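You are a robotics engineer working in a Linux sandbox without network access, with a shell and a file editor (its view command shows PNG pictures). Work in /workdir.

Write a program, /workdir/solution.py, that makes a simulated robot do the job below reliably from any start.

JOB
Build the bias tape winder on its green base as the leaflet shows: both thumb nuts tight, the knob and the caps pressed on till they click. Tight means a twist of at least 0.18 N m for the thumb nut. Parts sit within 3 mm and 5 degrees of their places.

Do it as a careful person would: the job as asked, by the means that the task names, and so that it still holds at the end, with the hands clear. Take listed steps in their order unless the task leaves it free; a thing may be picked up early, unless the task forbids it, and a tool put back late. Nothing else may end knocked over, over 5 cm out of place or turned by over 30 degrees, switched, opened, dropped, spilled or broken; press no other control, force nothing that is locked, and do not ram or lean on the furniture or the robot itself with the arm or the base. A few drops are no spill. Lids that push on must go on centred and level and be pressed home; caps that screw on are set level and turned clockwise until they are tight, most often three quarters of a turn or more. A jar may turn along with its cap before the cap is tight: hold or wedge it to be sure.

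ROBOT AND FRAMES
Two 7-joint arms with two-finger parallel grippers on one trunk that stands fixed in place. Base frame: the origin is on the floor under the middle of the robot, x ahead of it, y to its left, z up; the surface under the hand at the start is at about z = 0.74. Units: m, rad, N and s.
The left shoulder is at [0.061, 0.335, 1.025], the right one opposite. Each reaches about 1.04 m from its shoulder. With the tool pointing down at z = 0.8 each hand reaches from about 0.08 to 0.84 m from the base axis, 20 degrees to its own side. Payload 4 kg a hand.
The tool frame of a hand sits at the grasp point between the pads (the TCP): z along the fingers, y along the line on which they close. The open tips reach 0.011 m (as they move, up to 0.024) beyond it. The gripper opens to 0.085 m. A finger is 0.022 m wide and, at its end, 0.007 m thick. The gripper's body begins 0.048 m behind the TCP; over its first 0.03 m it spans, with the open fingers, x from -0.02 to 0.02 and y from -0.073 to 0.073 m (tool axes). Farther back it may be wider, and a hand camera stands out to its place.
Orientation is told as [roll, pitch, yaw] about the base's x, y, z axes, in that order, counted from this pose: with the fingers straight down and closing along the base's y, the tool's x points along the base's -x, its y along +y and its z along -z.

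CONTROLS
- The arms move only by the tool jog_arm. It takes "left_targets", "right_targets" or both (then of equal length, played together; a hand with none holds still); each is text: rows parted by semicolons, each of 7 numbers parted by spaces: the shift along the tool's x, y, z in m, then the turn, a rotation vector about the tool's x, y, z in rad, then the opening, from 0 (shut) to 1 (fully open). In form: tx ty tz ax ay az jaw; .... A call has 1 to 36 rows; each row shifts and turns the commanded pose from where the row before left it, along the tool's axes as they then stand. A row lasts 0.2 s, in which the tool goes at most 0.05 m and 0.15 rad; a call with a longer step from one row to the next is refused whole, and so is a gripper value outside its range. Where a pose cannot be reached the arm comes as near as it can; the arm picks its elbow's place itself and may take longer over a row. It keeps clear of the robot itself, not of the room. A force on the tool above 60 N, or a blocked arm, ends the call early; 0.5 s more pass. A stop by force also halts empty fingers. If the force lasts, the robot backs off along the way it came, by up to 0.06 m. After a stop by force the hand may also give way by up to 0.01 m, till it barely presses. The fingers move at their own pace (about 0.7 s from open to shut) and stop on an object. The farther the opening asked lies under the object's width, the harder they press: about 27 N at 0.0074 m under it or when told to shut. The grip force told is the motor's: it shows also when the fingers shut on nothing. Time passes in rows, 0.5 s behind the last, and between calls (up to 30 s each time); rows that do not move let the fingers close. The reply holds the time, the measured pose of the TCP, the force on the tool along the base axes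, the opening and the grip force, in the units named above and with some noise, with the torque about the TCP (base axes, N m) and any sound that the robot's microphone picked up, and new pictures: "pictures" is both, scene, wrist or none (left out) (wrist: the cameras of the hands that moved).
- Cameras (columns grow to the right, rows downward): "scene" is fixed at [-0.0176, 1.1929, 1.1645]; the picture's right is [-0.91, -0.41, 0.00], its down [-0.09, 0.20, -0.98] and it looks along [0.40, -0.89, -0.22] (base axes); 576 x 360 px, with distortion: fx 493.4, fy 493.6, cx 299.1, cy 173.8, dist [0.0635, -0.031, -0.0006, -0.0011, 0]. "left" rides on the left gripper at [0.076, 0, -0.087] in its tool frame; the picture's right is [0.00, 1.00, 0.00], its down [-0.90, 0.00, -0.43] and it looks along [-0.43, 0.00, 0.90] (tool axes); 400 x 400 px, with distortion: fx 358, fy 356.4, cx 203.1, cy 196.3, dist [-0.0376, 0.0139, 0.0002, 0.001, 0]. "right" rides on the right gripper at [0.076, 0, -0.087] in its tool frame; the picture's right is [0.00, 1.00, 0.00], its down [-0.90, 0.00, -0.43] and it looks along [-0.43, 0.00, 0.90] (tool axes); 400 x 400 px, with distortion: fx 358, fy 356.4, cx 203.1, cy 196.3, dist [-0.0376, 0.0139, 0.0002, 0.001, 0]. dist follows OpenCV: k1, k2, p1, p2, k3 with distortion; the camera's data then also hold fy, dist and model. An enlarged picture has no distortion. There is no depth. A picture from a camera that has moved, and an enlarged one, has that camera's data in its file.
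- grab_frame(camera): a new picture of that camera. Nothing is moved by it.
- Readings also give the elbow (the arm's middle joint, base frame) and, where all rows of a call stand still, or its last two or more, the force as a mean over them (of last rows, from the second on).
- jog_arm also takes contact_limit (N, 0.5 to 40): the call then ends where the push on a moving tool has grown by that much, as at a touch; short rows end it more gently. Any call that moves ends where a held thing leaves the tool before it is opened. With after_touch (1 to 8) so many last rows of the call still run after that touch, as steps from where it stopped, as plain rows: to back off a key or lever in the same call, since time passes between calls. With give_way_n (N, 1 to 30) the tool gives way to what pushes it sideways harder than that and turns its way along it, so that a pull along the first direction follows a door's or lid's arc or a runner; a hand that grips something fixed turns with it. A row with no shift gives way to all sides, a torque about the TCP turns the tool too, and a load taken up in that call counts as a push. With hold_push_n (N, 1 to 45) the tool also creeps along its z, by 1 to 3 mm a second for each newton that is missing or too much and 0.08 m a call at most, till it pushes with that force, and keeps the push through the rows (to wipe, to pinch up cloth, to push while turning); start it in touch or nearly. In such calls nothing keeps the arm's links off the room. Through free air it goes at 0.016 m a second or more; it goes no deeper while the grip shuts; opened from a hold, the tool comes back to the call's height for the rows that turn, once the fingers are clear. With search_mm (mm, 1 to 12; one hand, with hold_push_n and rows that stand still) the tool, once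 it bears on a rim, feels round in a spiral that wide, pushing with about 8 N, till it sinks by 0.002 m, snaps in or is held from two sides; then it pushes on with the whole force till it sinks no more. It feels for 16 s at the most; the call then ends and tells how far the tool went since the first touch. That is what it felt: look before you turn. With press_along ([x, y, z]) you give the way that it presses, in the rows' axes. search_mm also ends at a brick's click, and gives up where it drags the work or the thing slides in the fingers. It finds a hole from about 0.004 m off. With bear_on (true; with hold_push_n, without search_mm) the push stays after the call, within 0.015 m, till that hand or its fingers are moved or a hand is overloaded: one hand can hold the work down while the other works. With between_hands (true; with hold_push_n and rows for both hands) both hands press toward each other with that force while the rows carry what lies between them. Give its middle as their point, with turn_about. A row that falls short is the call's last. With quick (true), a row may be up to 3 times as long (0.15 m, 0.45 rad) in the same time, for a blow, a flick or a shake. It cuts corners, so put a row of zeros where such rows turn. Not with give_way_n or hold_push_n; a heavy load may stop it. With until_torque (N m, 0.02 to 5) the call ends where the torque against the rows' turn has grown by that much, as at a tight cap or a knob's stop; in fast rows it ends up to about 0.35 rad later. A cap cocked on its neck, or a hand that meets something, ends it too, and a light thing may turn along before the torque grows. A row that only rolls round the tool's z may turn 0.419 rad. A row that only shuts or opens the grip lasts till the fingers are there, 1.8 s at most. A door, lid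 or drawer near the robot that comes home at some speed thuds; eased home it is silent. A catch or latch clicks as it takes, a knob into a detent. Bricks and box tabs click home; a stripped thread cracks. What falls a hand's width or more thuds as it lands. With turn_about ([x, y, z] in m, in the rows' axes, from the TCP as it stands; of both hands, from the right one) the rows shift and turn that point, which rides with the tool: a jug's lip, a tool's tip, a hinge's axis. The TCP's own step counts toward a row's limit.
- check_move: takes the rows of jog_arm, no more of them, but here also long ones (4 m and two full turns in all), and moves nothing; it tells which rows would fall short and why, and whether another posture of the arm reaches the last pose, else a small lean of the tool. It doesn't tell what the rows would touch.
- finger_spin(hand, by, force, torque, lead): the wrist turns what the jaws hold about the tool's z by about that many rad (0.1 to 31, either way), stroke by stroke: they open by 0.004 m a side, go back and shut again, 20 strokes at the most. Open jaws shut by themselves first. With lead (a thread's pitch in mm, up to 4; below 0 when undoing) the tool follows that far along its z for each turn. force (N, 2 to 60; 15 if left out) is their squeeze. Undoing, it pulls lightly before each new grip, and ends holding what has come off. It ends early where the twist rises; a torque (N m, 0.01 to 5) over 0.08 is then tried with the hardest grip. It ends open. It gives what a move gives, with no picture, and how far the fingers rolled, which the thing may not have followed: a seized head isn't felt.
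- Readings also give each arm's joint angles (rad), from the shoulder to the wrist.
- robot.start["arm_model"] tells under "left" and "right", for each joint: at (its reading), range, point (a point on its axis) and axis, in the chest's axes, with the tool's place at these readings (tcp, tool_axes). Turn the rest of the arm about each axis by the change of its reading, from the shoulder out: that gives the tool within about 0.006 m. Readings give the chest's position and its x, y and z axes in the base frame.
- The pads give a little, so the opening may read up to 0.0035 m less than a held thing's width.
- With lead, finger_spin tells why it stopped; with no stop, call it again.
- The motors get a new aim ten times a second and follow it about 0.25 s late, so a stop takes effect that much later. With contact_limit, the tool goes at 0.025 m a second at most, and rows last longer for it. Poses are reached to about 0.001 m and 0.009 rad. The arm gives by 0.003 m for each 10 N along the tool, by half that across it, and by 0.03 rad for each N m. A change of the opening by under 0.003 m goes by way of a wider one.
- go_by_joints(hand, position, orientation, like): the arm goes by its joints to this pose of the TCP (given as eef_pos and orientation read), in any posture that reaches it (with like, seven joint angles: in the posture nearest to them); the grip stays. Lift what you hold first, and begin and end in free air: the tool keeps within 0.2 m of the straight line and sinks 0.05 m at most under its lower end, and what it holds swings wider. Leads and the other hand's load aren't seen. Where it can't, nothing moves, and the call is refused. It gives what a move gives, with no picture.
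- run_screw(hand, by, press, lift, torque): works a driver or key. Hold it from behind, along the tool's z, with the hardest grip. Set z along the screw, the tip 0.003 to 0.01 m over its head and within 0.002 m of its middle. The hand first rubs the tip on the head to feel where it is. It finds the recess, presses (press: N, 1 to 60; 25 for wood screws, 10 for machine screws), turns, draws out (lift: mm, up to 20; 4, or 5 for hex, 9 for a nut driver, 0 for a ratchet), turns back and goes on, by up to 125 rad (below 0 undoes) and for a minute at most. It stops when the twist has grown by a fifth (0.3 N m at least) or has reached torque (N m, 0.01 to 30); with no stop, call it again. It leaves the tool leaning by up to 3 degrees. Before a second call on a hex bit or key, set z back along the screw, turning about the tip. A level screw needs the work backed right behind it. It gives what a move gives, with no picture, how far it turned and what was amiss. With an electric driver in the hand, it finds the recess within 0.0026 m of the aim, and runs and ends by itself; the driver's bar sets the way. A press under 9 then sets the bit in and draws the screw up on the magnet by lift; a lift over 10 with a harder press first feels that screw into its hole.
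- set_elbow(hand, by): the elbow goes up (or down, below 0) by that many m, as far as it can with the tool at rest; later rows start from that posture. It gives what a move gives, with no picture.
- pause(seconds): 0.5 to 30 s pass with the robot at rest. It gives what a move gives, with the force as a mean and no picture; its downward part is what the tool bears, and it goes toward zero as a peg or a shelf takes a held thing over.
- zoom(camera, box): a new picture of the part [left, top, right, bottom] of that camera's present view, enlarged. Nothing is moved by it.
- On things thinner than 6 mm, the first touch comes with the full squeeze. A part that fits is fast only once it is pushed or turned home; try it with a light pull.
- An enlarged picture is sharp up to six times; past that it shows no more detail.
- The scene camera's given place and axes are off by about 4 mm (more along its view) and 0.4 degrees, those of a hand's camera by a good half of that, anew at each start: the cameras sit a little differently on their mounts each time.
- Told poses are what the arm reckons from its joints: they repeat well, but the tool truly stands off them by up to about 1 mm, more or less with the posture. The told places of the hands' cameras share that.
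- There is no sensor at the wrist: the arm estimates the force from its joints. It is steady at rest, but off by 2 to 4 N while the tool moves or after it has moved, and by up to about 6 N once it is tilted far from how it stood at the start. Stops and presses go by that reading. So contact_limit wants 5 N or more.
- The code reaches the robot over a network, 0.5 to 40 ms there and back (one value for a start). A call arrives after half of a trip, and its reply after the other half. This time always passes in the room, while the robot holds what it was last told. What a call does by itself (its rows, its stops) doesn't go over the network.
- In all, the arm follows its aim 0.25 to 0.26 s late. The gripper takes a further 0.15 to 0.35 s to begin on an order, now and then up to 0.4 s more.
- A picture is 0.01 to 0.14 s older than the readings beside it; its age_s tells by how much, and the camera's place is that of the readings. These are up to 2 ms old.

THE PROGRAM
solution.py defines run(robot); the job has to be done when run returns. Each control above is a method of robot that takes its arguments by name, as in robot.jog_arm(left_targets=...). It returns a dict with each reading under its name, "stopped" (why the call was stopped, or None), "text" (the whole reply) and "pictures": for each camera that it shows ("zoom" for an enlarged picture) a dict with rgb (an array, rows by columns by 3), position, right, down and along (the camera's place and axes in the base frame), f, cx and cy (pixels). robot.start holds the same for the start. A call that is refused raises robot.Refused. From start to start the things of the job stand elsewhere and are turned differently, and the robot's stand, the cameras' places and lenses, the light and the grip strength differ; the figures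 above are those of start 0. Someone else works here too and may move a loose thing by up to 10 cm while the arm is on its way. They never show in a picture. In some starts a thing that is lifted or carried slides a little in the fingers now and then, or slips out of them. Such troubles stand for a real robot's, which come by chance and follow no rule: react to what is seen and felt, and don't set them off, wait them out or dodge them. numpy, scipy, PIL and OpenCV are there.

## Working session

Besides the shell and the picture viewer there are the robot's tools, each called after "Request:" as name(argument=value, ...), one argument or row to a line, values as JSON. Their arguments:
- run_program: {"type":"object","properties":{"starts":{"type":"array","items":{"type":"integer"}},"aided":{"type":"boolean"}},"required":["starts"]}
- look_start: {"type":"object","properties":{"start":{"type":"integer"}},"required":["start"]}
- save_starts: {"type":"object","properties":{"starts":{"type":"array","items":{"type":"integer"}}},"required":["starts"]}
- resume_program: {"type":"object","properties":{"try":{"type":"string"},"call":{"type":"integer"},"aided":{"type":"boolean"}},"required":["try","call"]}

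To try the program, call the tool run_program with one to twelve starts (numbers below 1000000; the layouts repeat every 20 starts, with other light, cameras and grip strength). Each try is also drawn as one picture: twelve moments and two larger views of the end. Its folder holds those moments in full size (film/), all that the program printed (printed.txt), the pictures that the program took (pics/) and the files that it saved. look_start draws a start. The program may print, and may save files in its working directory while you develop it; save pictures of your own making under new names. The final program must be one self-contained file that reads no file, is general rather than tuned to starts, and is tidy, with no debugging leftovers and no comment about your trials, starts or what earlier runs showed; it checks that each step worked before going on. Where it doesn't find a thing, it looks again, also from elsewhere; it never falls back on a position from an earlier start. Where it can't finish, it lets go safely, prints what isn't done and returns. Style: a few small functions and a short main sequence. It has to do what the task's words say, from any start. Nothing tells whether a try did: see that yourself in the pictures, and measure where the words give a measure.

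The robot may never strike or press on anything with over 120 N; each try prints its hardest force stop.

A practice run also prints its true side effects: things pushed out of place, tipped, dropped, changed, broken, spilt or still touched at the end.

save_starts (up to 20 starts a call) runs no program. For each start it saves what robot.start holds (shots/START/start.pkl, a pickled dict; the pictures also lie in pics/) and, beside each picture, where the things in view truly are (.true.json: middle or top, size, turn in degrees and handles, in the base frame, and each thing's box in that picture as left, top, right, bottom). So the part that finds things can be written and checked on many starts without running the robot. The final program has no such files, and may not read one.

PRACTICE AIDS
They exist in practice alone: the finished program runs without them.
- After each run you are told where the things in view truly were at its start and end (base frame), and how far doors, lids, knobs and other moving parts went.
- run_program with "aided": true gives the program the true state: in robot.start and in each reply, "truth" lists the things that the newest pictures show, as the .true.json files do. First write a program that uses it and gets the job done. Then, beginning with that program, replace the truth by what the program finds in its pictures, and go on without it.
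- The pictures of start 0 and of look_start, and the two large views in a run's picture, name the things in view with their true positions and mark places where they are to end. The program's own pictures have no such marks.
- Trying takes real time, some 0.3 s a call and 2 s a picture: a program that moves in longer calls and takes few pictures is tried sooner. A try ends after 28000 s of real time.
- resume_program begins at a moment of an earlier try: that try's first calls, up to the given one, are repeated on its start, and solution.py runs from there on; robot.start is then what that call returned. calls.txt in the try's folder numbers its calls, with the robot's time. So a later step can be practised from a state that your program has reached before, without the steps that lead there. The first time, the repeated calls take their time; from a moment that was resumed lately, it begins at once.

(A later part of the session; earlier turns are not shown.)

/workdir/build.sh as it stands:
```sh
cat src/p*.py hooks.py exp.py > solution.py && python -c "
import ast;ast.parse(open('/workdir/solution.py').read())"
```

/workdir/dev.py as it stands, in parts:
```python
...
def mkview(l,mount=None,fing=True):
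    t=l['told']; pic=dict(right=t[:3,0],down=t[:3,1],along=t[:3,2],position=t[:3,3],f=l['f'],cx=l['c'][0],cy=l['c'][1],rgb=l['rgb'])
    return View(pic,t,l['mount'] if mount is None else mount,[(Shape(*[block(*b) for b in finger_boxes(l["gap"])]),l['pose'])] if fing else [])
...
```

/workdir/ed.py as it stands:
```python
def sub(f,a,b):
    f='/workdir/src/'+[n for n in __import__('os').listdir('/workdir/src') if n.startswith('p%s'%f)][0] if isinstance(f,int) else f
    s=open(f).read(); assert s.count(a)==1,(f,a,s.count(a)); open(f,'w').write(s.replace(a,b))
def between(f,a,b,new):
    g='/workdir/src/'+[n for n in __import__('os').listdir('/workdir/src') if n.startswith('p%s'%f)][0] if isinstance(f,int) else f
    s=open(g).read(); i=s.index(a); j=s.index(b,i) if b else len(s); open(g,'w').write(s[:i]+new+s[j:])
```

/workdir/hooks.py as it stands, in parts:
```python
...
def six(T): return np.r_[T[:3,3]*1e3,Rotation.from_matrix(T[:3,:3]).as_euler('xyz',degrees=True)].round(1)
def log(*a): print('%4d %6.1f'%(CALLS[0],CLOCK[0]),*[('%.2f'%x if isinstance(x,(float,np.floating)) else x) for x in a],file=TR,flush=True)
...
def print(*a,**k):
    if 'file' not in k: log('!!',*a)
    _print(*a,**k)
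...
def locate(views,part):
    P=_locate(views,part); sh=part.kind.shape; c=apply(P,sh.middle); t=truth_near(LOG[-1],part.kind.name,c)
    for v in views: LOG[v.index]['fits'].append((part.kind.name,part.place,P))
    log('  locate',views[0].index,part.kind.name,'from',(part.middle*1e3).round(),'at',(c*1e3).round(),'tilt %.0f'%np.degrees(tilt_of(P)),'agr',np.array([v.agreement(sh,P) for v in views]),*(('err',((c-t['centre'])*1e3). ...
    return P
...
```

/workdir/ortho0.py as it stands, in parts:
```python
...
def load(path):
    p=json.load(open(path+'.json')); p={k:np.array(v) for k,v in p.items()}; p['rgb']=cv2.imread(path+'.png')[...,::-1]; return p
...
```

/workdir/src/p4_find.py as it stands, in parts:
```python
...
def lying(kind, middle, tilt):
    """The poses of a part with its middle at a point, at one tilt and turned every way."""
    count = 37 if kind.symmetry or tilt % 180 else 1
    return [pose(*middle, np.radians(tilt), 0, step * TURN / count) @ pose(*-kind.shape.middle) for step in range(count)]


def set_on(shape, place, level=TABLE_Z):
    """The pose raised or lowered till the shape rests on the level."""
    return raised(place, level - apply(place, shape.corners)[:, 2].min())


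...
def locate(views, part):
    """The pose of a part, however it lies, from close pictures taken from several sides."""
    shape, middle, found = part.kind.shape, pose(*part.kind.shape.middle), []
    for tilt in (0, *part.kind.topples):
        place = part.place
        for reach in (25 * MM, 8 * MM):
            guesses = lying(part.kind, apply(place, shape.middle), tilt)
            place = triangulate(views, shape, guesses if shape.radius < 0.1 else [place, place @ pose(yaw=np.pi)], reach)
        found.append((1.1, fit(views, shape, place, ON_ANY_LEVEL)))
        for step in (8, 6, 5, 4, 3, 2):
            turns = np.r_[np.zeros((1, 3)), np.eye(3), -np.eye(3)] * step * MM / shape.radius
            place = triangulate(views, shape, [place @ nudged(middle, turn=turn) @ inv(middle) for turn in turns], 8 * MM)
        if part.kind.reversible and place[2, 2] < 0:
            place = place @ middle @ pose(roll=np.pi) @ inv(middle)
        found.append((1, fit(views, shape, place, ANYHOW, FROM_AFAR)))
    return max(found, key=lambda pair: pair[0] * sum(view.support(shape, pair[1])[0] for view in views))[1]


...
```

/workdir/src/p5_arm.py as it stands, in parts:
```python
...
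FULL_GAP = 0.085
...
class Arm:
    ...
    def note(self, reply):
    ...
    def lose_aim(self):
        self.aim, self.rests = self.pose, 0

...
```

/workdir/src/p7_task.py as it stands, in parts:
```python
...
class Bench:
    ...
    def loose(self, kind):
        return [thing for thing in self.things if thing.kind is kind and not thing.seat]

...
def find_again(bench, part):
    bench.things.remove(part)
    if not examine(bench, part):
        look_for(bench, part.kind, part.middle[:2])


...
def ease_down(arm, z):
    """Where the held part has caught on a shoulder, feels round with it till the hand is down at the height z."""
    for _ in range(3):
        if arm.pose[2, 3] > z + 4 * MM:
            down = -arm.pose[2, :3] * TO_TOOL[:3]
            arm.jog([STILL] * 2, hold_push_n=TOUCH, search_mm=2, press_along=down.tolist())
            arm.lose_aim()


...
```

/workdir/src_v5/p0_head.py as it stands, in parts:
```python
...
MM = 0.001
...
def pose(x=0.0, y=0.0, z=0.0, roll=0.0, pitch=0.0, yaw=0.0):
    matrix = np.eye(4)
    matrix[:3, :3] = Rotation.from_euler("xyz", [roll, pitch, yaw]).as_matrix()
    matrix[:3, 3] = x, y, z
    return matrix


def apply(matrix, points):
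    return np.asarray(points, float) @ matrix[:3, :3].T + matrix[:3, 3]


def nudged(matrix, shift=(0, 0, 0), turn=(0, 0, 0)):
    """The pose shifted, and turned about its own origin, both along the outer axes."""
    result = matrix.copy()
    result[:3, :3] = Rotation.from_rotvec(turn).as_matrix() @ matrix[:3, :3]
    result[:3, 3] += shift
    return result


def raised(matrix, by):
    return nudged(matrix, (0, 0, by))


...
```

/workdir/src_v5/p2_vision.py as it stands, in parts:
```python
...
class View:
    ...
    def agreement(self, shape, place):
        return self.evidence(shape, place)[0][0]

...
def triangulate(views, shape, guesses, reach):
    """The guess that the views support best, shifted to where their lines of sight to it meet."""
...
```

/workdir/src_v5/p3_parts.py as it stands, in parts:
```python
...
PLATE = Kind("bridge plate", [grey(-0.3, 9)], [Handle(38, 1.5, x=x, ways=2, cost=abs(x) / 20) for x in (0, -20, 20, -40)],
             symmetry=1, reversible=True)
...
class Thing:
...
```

```bash
cd /workdir && cut -c1-600 runs/031_start111/trace.txt; awk '/===== 8/,/===== 9/' runs/028_start114/trace.txt | cut -c1-200 | tail -n +19 | head -30;  awk '/===== 8/,/===== 9/' runs/028_start120/trace.txt | cut -c1-200
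```

```text
 167    0.0 ===== 8 bridge plate real 331
 167    0.0   state
 167    0.0   plan left 1.37 leans [0.2 0.2] drop 0 at [705.3  77.4 740.   -0.    0.  101.9] to [ 0.  0. 33.  0.  0.  0.]
 173  393.1   fit 0 inspect l agr 0.87 d [ 0.2  0.3 -0.   0.  -0.   0. ]
 178  407.1   fit 1 check_hold l agr 0.66 d [ 0.3  0.1 -0.  -0.   0.2 -0.1]
 180  413.7   sunk short -1.34 F [-1.3, 0.5, -2.1] gap 37.90 23.80
 181  413.7   fit 2 check_hold l agr 0.66 d [-0.5  0.   0.4  0.   0.   0. ]
 183  419.0   > jog_arm {'contact_limit': 9} z 821.7 F [-0.3, 0.6, -2.7] T [-0.18, -0.01, 0.16] gap 37.90 24.20 stopped in row 12 (left hand): CONTACT
 184  420.7   > jog_arm {'contact_limit': 9} z 819.2 F [-1.3, -0.7, -0.6] T [0.01, -0.14, 0.14] gap 37.90 24.50 stopped in row 6 (left hand): CONTACT
 185  422.1   > jog_arm {'contact_limit': 9} z 819.1 F [-0.7, -0.7, -1.8] T [-0.06, -0.05, 0.12] gap 37.90 24.60 stopped in row 4 (left hand): CONTACT
 185  422.1   sunk short 7.56 F [-0.7, -0.7, -1.8] gap 37.90 24.60
 186  425.1   > jog_arm {'hold_push_n': 9, 'search_mm': 2, 'press_along': [0.2045461189425492, -0.0, 0.9788569278630767]} z 811.7 F [0.9, -0.6, -2.1] T [-0.1, 0.05, 0.02] gap 37.90 24.90 the left tool went since the first touch: [0.0003, 0.0007, -0.0071] | stopped in row 2 (left hand): it sank and bears again, or is held from two sides; the commanded pose is now the measured one
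 189  427.8   fit 3 inspect l agr 0.69 d [-0.2  0.  -1.1 -0.   0.1 -0.2]
 189  427.8 mounted bridge plate [-0.5  0.1 33.9  0.  -0.1 -0.1]
 254  542.7   locate 55 bridge plate from [569. -35. 778.] at [565. -35. 804.] tilt 10 agr [0.72 0.68 0.79]
 254  542.7   state
 254  542.7   plan right 0.11 leans [0.17 0.  ] drop 0 at [565.7 -34.9 800.1   8.7  -3.8 -90.7] to [ 0.  0. 33.  0.  0.  0.]
 258  556.3   fit 58 inspect r agr 0.75 d [-0.1 -0.2  0.  -0.  -0.  -0.1]
 261  562.8   > jog_arm {} z 905.7 F [-0.7, -1.1, -1.1] T [0.06, -0.17, -0.01] gap 28.50 0.10 stopped in row 7 (right hand): the held thing left the tool; the commanded pose is now the measured one
 261  562.8 !! a part has slipped out of the right hand; looking for it
 274  583.6   locate 59 bridge plate from [572. -34. 782.] at [578. -41. 811.] tilt 20 agr [0.07 0.12 0.07]
 289  619.0   locate 63 bridge plate from [ 764. -250.  744.] at [ 798. -239.  778.] tilt 2 agr [0.08 0.09 0.09]
 301  644.7   locate 66 bridge plate from [ 375. -251.  744.] at [ 355. -246.  764.] tilt 2 agr [0.04 0.05 0.04]
 320  686.7   locate 70 bridge plate from [553. -34. 798.] at [555. -24. 817.] tilt 12 agr [0.26 0.24 0.07]
 334  720.6   locate 73 bridge plate from [412. 240. 744.] at [385. 232. 770.] tilt 3 agr [0.05 0.04 0.05]
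 351  756.8   locate 77 bridge plate from [ 537. -111.  744.] at [ 524. -123.  756.] tilt 6 agr [0.06 0.11 0.16]
 363  787.6   locate 80 bridge plate from [ 799. -301.  744.] at [ 815. -290.  754.] tilt 6 agr [0.07 0.07 0.08]
 375  813.5   locate 83 bridge plate from [547. -80. 798.] at [544. -88. 827.] tilt 16 agr [0.06 0.23 0.08]
 402  878.1   locate 89 bridge plate from [978. 286. 744.] at [1003.  289.  762.] tilt 8 agr [0.15 0.06 0.16]
 414  902.3   locate 92 bridge plate from [570. 231. 744.] at [553. 229. 775.] tilt 6 agr [0.08 0.04 0.06]
 431  942.6   locate 96 bridge plate from [ 565. -296.  744.] at [ 532. -293.  741.] tilt 6 agr [0.04 0.04 0.04]
 453  997.7   locate 101 bridge plate from [ 800. -472.  744.] at [ 776. -466.  732.] tilt 5 agr [0.07 0.03 0.07]
 475 1044.8   locate 106 bridge plate from [ 649. -472.  744.] at [ 648. -473.  755.] tilt 5 agr [0.06 0.02 0.03]
 492 1080.4   locate 110 bridge plate from [953. 415. 744.] at [944. 419. 788.] tilt 10 agr [0.08 0.07 0.1 ]
 509 1118.2   locate 114 bridge plate from [ 554. -487.  744.] at [ 556. -491.  772.] tilt 7 agr [0.03 0.03 0.03]
 514 1139.1   > go_by_joints {'hand': 'left'} z 990.1 F [-0.8, 3.2, -0.7] T [-0.5, -0.24, 0.38] gap 85.10 0.10 
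 541 1192.6 !! giving up: a bridge plate is not to be found
 541 1192.6 !! not done: bridge plate, thumb nut, thumb nut, guide roller, crank arm, lower reel flange, knob, reel core, upper reel flange, cap, cap
 168  379.2 ===== 8 bridge plate real 816
 168  379.2   state
 168  379.2   plan right 0.39 leans [0. 0.] drop 0 at [613.8 -79.3 740.   -0.    0.   60.7] to [ 0.  0. 33.  0.  0.  0.]
 172  387.4   fit 39 inspect r agr 0.89 d [-0.6  0.   0.  -0.  -0.  -0.2]
 175  394.3   > jog_arm {} z 849.8 F [0.2, -0.5, -0.4] T [-0.12, -0.32, 0.05] gap 27.50 0.10 stopped in row 8 (right hand): the held thing left the tool; the commanded pose is now the measured one
 175  394.3 !! a part has slipped out of the right hand; looking for it
 189  414.7   locate 40 bridge plate from [596. -72. 755.] at [602. -71. 744.] tilt 2 agr [0.22 0.38 0.25]
 204  446.0   locate 44 bridge plate from [613. -81. 744.] at [613. -80. 744.] tilt 0 agr [0.87 0.89 0.83]
 204  446.0   state
 204  446.0   plan right 0.39 leans [0. 0.] drop 0 at [613.2 -80.1 739.9   0.    0.   59.5] to [ 0.  0. 33.  0.  0.  0.]
 208  459.3   fit 47 inspect r agr 0.90 d [-0.1 -0.2 -0.  -0.  -0.   0. ]
 212  470.9   fit 48 check_hold r agr 0.77 d [-0.4 -0.1  0.9  0.   0.2 -0. ]
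 214  477.1   sunk short -0.53 F [-0.1, -0.8, -1.8] gap 38.00 26.90
 215  477.1   fit 49 check_hold r agr 0.79 d [ 0.1 -0.  -0.1 -0.   0.   0. ]
 217  482.4   > jog_arm {'contact_limit': 9} z 820.2 F [-0.2, -1.2, -2.3] T [0.07, -0.3, 0.29] gap 38.00 27.00 stopped in row 13 (right hand): CONTACT
 218  483.9   > jog_arm {'contact_limit': 9} z 820.2 F [-0.2, -1.1, -2.7] T [0.04, -0.23, 0.19] gap 38.00 26.70 stopped in row 5 (right hand): CONTACT
 218  483.9   sunk short 10.92 F [-0.2, -1.1, -2.7] gap 38.00 26.70
 221  486.7   fit 50 inspect r agr 0.70 d [-0.1 -0.2 -0.7  0.   0.3  0.1]
 221  486.7 !! the bridge plate does not show in its place; looking for it
 235  506.1   locate 51 bridge plate from [467. -34. 796.] at [467. -35. 798.] tilt 3 agr [0.81 0.79 0.79]
 235  506.1   state
 235  506.1   plan left 0.33 leans [0.04 0.  ] drop 0 at [467.4 -34.9 793.5   0.2  -2.5 -90. ] to [ 0.  0. 33.  0.  0.  0.]
 241  530.5   fit 54 inspect l agr 0.73 d [ 0.  -0.1  0.  -0.  -0.   0.2]
 245  537.3   fit 55 check_hold l agr 0.68 d [-0.  -0.1  0.5 -0.  -0.3  0. ]
 247  543.9   sunk short -0.57 F [-0.4, -0.9, -2.6] gap 38.00 27.30
 248  543.9   fit 56 check_hold l agr 0.76 d [ 0.1 -0.  -0.1 -0.   0.2 -0. ]
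 251  550.1   sunk short 4.23 F [-0.7, -1.1, 4.2] gap 38.00 28.20
 254  553.3   fit 57 inspect l agr 0.79 d [ 0.4  0.2 -0.5 -0.  -0.3 -0.1]
 254  553.3 !! the bridge plate does not show in its place; looking for it
 270  580.9   locate 58 bridge plate from [468. -35. 796.] at [468. -35. 796.] tilt 0 agr [0.81 0.78 0.68]
 270  580.9   state
 270  580.9   plan right 0.14 leans [0.01 0.  ] drop 0 at [467.9 -35.2 792.4   0.    0.3 -90. ] to [ 0.  0. 33.  0.  0.  0.]
 274  595.0   fit 61 inspect r agr 0.79 d [ 0.5 -0.   0.   0.   0.  -0. ]
 278  601.8   fit 62 check_hold r agr 0.73 d [ 0.5 -0.2 -1.4  0.   1.  -0. ]
 280  608.2   sunk short -0.69 F [0.3, -1.2, -1.2] gap 38.00 26.50
 281  608.2   fit 63 check_hold r agr 0.69 d [ 0.1 -0.  -0.4  0.  -0.1 -0. ]
 283  613.6   sunk short 0.56 F [-0.4, -0.2, -2.2] gap 38.00 26.00
 286  616.5   fit 64 inspect r agr 0.78 d [-0.2  0.   0.   0.  -0.1 -0. ]
 286  616.5 mounted bridge plate [ 0.5  0.  33.   0.  -0.1 -0. ]
 286  616.5 ===== 9 thumb nut real 1172
```

```bash
cd /workdir && python - <<'E'
from ed import *
sub(7,'if arm.pose[2, 3] > z + 4 * MM:','if arm.pose[2, 3] > z + 3 * MM:')
E
cat show.py; python show.py 028_start114 59 60 61 70 71 72
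```

```text
# show.py RUN idx... : pictures with fitted overlay
from dev import *
run=sys.argv[1]; L=pickle.load(open(f'runs/{run}/log.pkl','rb')); ims=[]
for i in map(int,sys.argv[2:]):
    l=L[i]; v=mkview(l); im=overlay(v,[(SHAPES[n],P) for n,g,P in l['fits'][-1:]],k=1,flip=False); im=cv2.resize(im,(500,500))
    cv2.putText(im,f"{i} {l['tag']}",(5,18),0,0.55,(255,255,255),1); ims.append(im)
while len(ims)%3 and len(ims)>3: ims.append(ims[0]*0)
cv2.imwrite('v/show.png',np.vstack([np.hstack(ims[i:i+3]) for i in range(0,len(ims),3)]))
```

View /workdir/v/show.png

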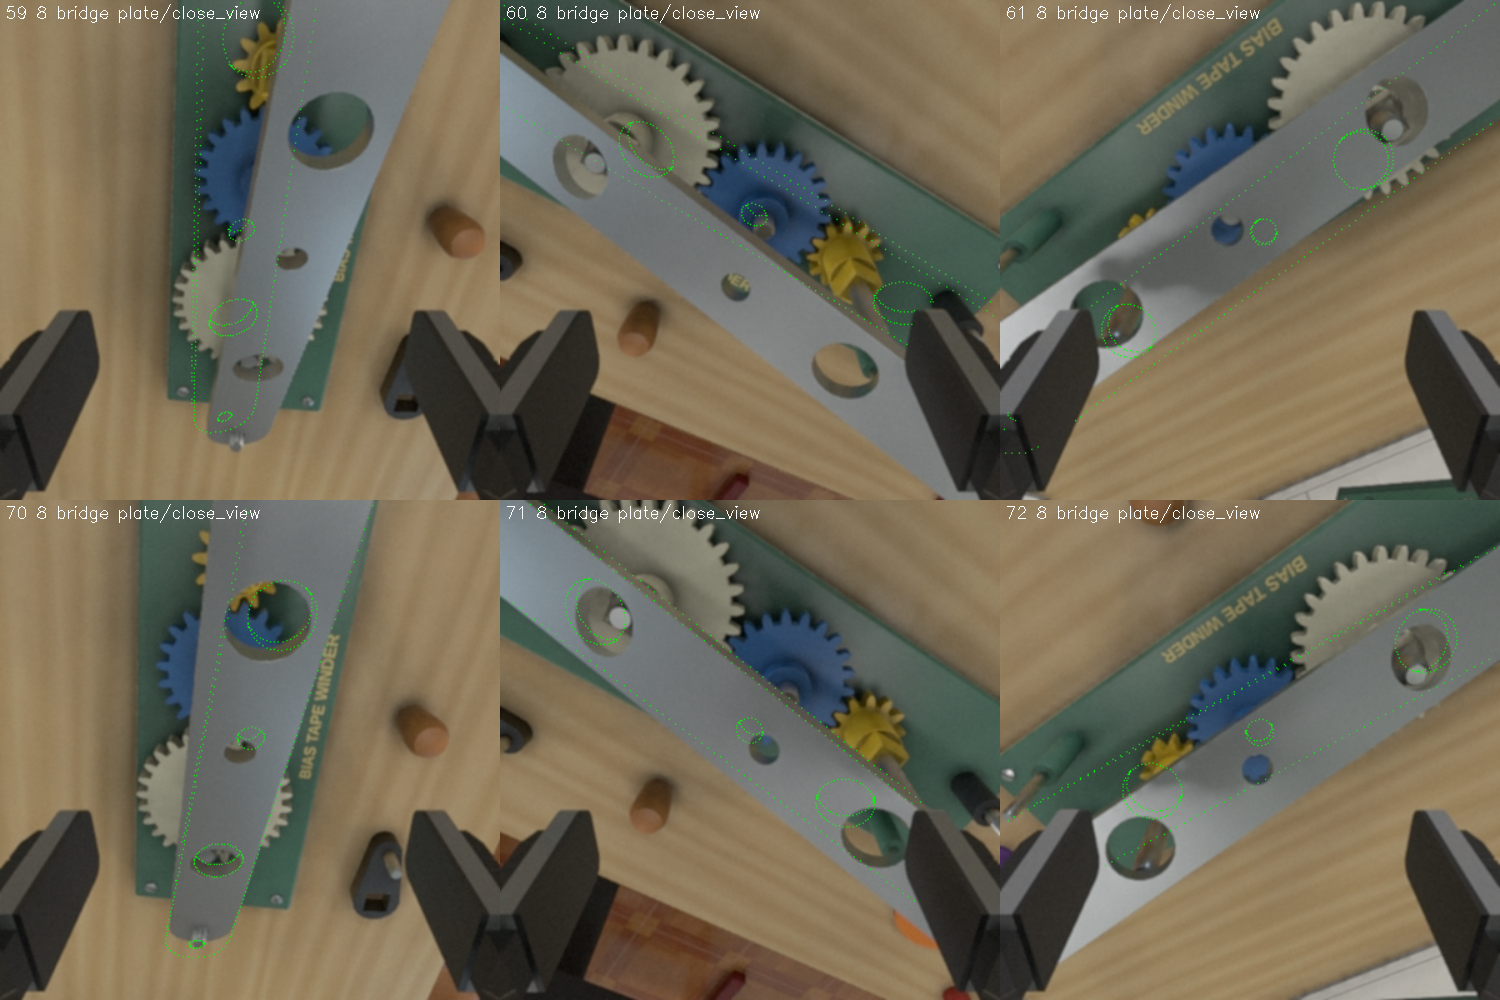

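```bash
cd /workdir && python - <<'E'
from ed import *
sub(4,'''def set_on(shape''','''def propped(place, reach):
    """The poses near this one in which a long thing may rest on others."""
    return [raised(place @ pose(pitch=slope * 5 * reach, yaw=flip), up * reach)
            for slope in range(-2, 3) for flip in (0, np.pi) for up in range(-1, 3)]


def set_on(shape''')
sub(4,'''            guesses = lying(part.kind, apply(place, shape.middle), tilt)
            place = triangulate(views, shape, guesses if shape.radius < 0.1 else [place, place @ pose(yaw=np.pi)], reach)
''','''            guesses = lying(part.kind, apply(place, shape.middle), tilt) if shape.radius < 0.1 else propped(place, reach)
            place = triangulate(views, shape, guesses, reach)
''')
E
cat > t40.py <<'E'
from t25 import *
for r in sorted(glob.glob('runs/0[12][0-9]_start*')):
    t=open(r+'/trace.txt').read() if glob.glob(r+'/trace.txt') else ''
    idx=[int(i) for i in re.findall(r'locate (\d+) bridge plate',t)]
    if not idx or not glob.glob(r+'/log.pkl'): continue
    L=pickle.load(open(r+'/log.pkl','rb'))
    for i in idx[:7]:
        n,g,P=L[i]['fits'][-1]; V=[mkview(l) for l in L[i:i+3]]; t0=time.time(); Q=locate(V,Thing(PLATE,g))
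        print(r[5:],i,'old',six(P).round(),np.array([v.agreement(PLATE.shape,P) for v in V]),'new',six(Q).round(),np.array([v.agreement(PLATE.shape,Q) for v in V]),'%.0fs'%(time.time()-t0),flush=True)
E
python t40.py
```

```text
< truncated: earlier output is in /tmp/bash_jobs.1000/a018b5d75512/stdout >
7. 822.  10.  -0. -90.] [0.19 0.17 0.05] new [525.  32. 838.  -4.   3. -90.] [0.09 0.14 0.03] 12s
020_start6 72 old [581.  12. 748. -24.  -0. -90.] [0.78 0.9  0.83] new [581.  12. 748. -24.  -0. -90.] [0.78 0.9  0.83] 13s
020_start6 75 old [600.  11. 741.   1.   0. -91.] [0.7  0.81 0.88] new [600.  11. 741.   1.   0. -91.] [0.69 0.81 0.88] 14s
020_start6 79 old [600.  11. 741.   1.   0. -91.] [0.75 0.78 0.87] new [600.  11. 741.   1.   0. -91.] [0.75 0.78 0.87] 12s
020_start6 83 old [600.  11. 740.   1.   0. -91.] [0.78 0.78 0.88] new [600.  11. 740.   1.   0. -91.] [0.78 0.78 0.88] 14s
020_start6 87 old [600.  11. 740.   1.   0. -91.] [0.79 0.77 0.88] new [600.  11. 740.   1.   0. -91.] [0.79 0.77 0.88] 12s
020_start6 91 old [600.  11. 740.   1.   0. -91.] [0.78 0.78 0.88] new [600.  11. 740.   1.   0. -91.] [0.78 0.78 0.88] 12s
021_start1 46 old [468. -35. 791.   0.   2. -90.] [0.66 0.65 0.66] new [468. -35. 791.   0.   2. -90.] [0.66 0.65 0.66] 13s
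021_start17 114 old [517. -44. 810. -12.  -2. -92.] [0.04 0.28 0.24] new [517. -31. 809. -15.   0. -92.] [0.03 0.22 0.22] 12s
021_start17 118 old [542. -37. 741.   0.  -0. -92.] [0.8  0.78 0.77] new [542. -37. 741.   0.  -0. -92.] [0.8  0.78 0.77] 11s
021_start17 121 old [533. -34. 740.  -0.   0.  87.] [0.26 0.25 0.21] new [532. -34. 744.  12.   0.  87.] [0.21 0.29 0.22] 11s
021_start17 125 old [571. -38. 741.   0.  -0. -93.] [0.78 0.75 0.75] new [571. -38. 741.   0.  -0. -93.] [0.78 0.75 0.75] 10s
021_start17 132 old [467. -35. 792.  -1.  -2. -90.] [0.57 0.62 0.63] new [467. -35. 791.  -0.  -2. -90.] [0.55 0.62 0.61] 11s
021_start25 79 old [448. -83. 742.   1.  -4.  90.] [0.19 0.16 0.11] new [468. -72. 818.  -1.  -7.  90.] [0.08 0.14 0.24] 11s
021_start25 83 old [510. -78. 740.   0.   0. -93.] [0.84 0.81 0.82] new [510. -78. 740.   0.   0. -93.] [0.84 0.81 0.82] 11s
021_start25 87 old [510. -77. 740.   0.   0. -93.] [0.83 0.81 0.8 ] new [510. -77. 740.   0.   0. -93.] [0.83 0.81 0.8 ] 11s
027_start101 47 old [467. -35. 795.  -1.  -3. -90.] [0.67 0.69 0.71] new [467. -35. 795.   0.  -2. -90.] [0.67 0.71 0.72] 10s
027_start105 52 old [454. -84. 758.  17.  -1. -90.] [0.11 0.24 0.28] new [475. -70. 819.  17.  -2. -90.] [0.03 0.16 0.25] 11s
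027_start105 56 old [492. -80. 752.  -7.   0. -89.] [0.29 0.44 0.55] new [494. -72. 751.  -4.   1.  91.] [0.32 0.43 0.49] 11s
027_start105 60 old [492. -80. 751.  -7.   0. -89.] [0.27 0.44 0.57] new [492. -80. 751.  -7.   0. -89.] [0.27 0.44 0.57] 8s
027_start105 64 old [484. -80. 748.  -7.   0. -90.] [0.53 0.53 0.58] new [485. -80. 747.  -3.  -0. -90.] [0.51 0.52 0.62] 8s
027_start105 67 old [501. -64. 741.  -7.   0. -92.] [0.8  0.86 0.67] new [502. -64. 740.   0.   0. -92.] [0.84 0.87 0.76] 8s
027_start111 43 old [517.  66. 795.   1.   3. -90.] [0.67 0.69 0.75] new [517.  66. 795.   0.   3. -90.] [0.69 0.69 0.74] 8s
028_start114 51 old [568. -35. 799.  -1.   4. -91.] [0.74 0.67 0.67] new [569. -35. 799.  -0.   5. -91.] [0.69 0.66 0.65] 9s
028_start114 55 old [566. -35. 800.   9.  -4. -91.] [0.65 0.63 0.72] new [566. -35. 800.   9.  -4. -91.] [0.65 0.63 0.71] 11s
028_start114 59 old [579. -41. 808. -18.   9.  91.] [0.07 0.11 0.07] new [559. -30. 834.   8. -16. -94.] [0.6  0.65 0.59] 10s
028_start114 63 old [ 798. -239.  774.   -2.    0.  105.] [0.08 0.09 0.09] new [ 798. -214.  764.    2.   15.  -74.] [0.1  0.08 0.12] 8s
028_start114 66 old [ 355. -246.  760.    2.    1. -113.] [0.04 0.05 0.04] new [ 375. -263.  836.    2.   -8. -112.] [0.06 0.03 0.09] 8s
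028_start114 70 old [555. -25. 813.   9.  -8. -96.] [0.25 0.24 0.07] new [559. -30. 833.   7. -17. -94.] [0.69 0.66 0.67] 8s
028_start114 73 old [385. 232. 766.   1.   3. -62.] [0.05 0.04 0.05] new [404. 252. 843.  -4.  10. -69.] [0.04 0.06 0.12] 8s
028_start115 44 old [467.  15. 795.   0.   3. -90.] [0.69 0.64 0.71] new [467.  15. 795.  -0.   2. -90.] [0.68 0.64 0.69] 8s
028_start120 40 old [602. -71. 740.   2.  -0.  45.] [0.22 0.33 0.22] new [602. -71. 740.   2.   0.  45.] [0.22 0.33 0.22] 9s
Still running in the background as job /tmp/bash_jobs.1000/a018b5d75512 (pid 10367).
```

```bash
cd /workdir && kill -- -$(cat /tmp/bash_jobs.1000/a018b5d75512/pid) 2>/dev/null; cat > exp.py <<'E'
RESUME=('028_start114',254); UNTIL=9
_B2=Bench
def Bench(robot):
    b=_B2(robot); CALLS[0]=274
    for a in b.arms: a.note(robot.start); a.lose_aim(); a.opening=min(a.gap,FULL_GAP)
    p=b.loose(PLATE)[0]; p.place=nudged(p.place,(0.006,0,-0.022)); find_again(b,p)
    return b
E
sh build.sh
```

```text
(no output)
```

Request:
resume_program(
  try="028_start114",
  call=274,
)

```text
start 114: the program ran to its end; ended at 672 s after 32 calls; force stops 0; side effects: none; picture: runs/032_start114/film.png
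truly, at the start (base frame, m): thrust collar middle [0.463, 0.232, 0.745], turned -38.0 degrees; thrust collar middle [0.456, -0.102, 0.745], turned 126.0 degrees; thrust collar middle [0.402, -0.072, 0.745], turned 95.0 degrees; large gear middle [0.585, 0.24, 0.762], turned -117.0 degrees; idler gear middle [0.724, 0.274, 0.751], turned -33.0 degrees; small gear middle [0.432, 0.365, 0.762], turned 103.0 degrees; bridge pillar middle [0.743, 0.113, 0.756], turned -41.0 degrees; bridge pillar middle [0.402, 0.036, 0.756], turned -105.0 degrees; bridge plate middle [0.687, -0.121, 0.744], turned -92.0 degrees; crank arm middle [0.446, 0.099, 0.756], turned -86.0 degrees; lower reel flange middle [0.481, -0.254, 0.748], turned -177.0 degrees; reel core middle [0.477, -0.419, 0.752], turned 18.0 degrees; upper reel flange middle [0.719, -0.388, 0.748], turned 25.0 degrees; guide roller middle [0.562, -0.257, 0.756], turned -69.0 degrees; thumb nut middle [0.728, 0.159, 0.748], turned 5.0 degrees; thumb nut middle [0.492, 0.372, 0.748], turned -112.0 degrees
truly, at the end (base frame, m): thrust collar middle [0.567, -0.095, 0.759], turned -60.0 degrees; large gear middle [0.567, 0.033, 0.786], turned -180.0 degrees; idler gear middle [0.567, -0.043, 0.775], turned -58.0 degrees; small gear middle [0.567, -0.095, 0.786], turned 90.0 degrees; bridge pillar middle [0.567, -0.178, 0.77], turned -38.0 degrees; bridge pillar middle [0.567, 0.108, 0.77], turned -104.0 degrees; bridge plate middle [0.568, -0.034, 0.791], turned -90.0 degrees; crank arm middle [0.446, 0.099, 0.756], turned -86.0 degrees; lower reel flange middle [0.481, -0.254, 0.748], turned -177.0 degrees; reel core middle [0.477, -0.419, 0.752], turned 18.0 degrees; upper reel flange middle [0.719, -0.388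, 0.748], turned 25.0 degrees; guide roller middle [0.562, -0.257, 0.756], turned -69.0 degrees; thumb nut middle [0.492, 0.372, 0.748], turned -112.0 degrees; crank knob middle [0.455, -0.02, 0.759], turned -154.0 degrees; axle cap middle [0.623, -0.328, 0.748], turned -128.0 degrees; axle cap middle [0.404, -0.326, 0.748], turned 9.0 degrees
```

```bash
cd /workdir && cut -c1-200 runs/032_start114/trace.txt; : > exp.py; sh build.sh; cat ends.py; ls runs/028_start122 runs/028_start122/film
```

```text
 288  608.3   locate 0 bridge plate from [571. -35. 782.] at [568. -35. 792.] tilt 2 agr [0.74 0.78 0.71]
 288  608.3 ===== 8 bridge plate real 158
 288  608.3   state
 288  608.3   plan right 0.14 leans [0.04 0.  ] drop 0 at [567.4 -35.6 788.3  -2.   -0.1 -90. ] to [ 0.  0. 33.  0.  0.  0.]
 292  630.9   fit 3 inspect r agr 0.70 d [-0.5 -0.2 -0.  -0.   0.  -0.1]
 296  638.1   fit 4 check_hold r agr 0.63 d [ 0.3 -0.1 -0.1  0.   0.5  0. ]
 298  644.3   sunk short -0.09 F [-1.3, -1.4, -0.3] gap 38.10 27.90
 299  644.3   fit 5 check_hold r agr 0.63 d [-0.1 -0.   0.3  0.   0.1  0.1]
 301  649.1   > jog_arm {'contact_limit': 9} z 821.6 F [-0.1, -0.9, 0.7] T [0.11, -0.14, 0.01] gap 38.10 28.70 stopped in row 12 (right hand): CONTACT
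 302  650.6   > jog_arm {'contact_limit': 9} z 821.3 F [0.3, -0.9, 0.1] T [0.09, -0.09, 0.06] gap 38.10 28.60 stopped in row 5 (right hand): CONTACT
 302  650.6   sunk short 11.73 F [0.3, -0.9, 0.1] gap 38.10 28.60
 303  668.3   > jog_arm {'hold_push_n': 9, 'search_mm': 2, 'press_along': [0.004999979166692708, 0.0039999393335793665, 0.9999795001367079]} z 811.2 F [-6.3, -1.4, 5.6] T [-0.16, -0.16, -0.29] gap 38.
 306  671.5   fit 6 inspect r agr 0.78 d [-0.2 -0.3  1.   0.  -0.1  0. ]
 306  671.5 mounted bridge plate [-0.9  0.4 34.   0.  -0.1  0. ]
import sys,glob,cv2,numpy as np
T=[]
for r in sorted(glob.glob(f'runs/{sys.argv[1]}_start*')):
    im=cv2.imread(sorted(glob.glob(r+'/film/*'))[-1]); f=im.astype(float)
    m=((f[...,1]>1.35*f[...,2])&(f[...,1]>1.15*f[...,0])&(f[...,1]>25)).astype(np.uint8)
    n,l,st,c=cv2.connectedComponentsWithStats(cv2.dilate(m,np.ones((9,9)))); k=1+st[1:,4].argmax(); x,y=(st[k,:2]+st[k,2:4]/2).astype(int)
    a=cv2.resize(cv2.getRectSubPix(im,(130,130),(float(x),float(y-10))),(330,330),interpolation=cv2.INTER_CUBIC)
    a=np.clip(a*(130/a.mean()),0,255).astype(np.uint8)
    cv2.putText(a,r.split('start')[1],(4,18),0,.6,(255,255,255),2); T.append(a)
while len(T)%4: T.append(T[0]*0)
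cv2.imwrite(f'v/ends_{sys.argv[1]}.png',np.vstack([np.hstack(T[i:i+4]) for i in range(0,len(T),4)]))
runs/028_start122:
calls.txt
film
film.png
log.pkl
pics
printed.txt
solution.py
states.pkl
trace.txt

runs/028_start122/film:
00_0s.png
01_38s.png
02_78s.png
03_133s.png
04_192s.png
05_273s.png
06_384s.png
07_543s.png
08_750s.png
09_888s.png
10_1040s.png
11_1199s.png
```

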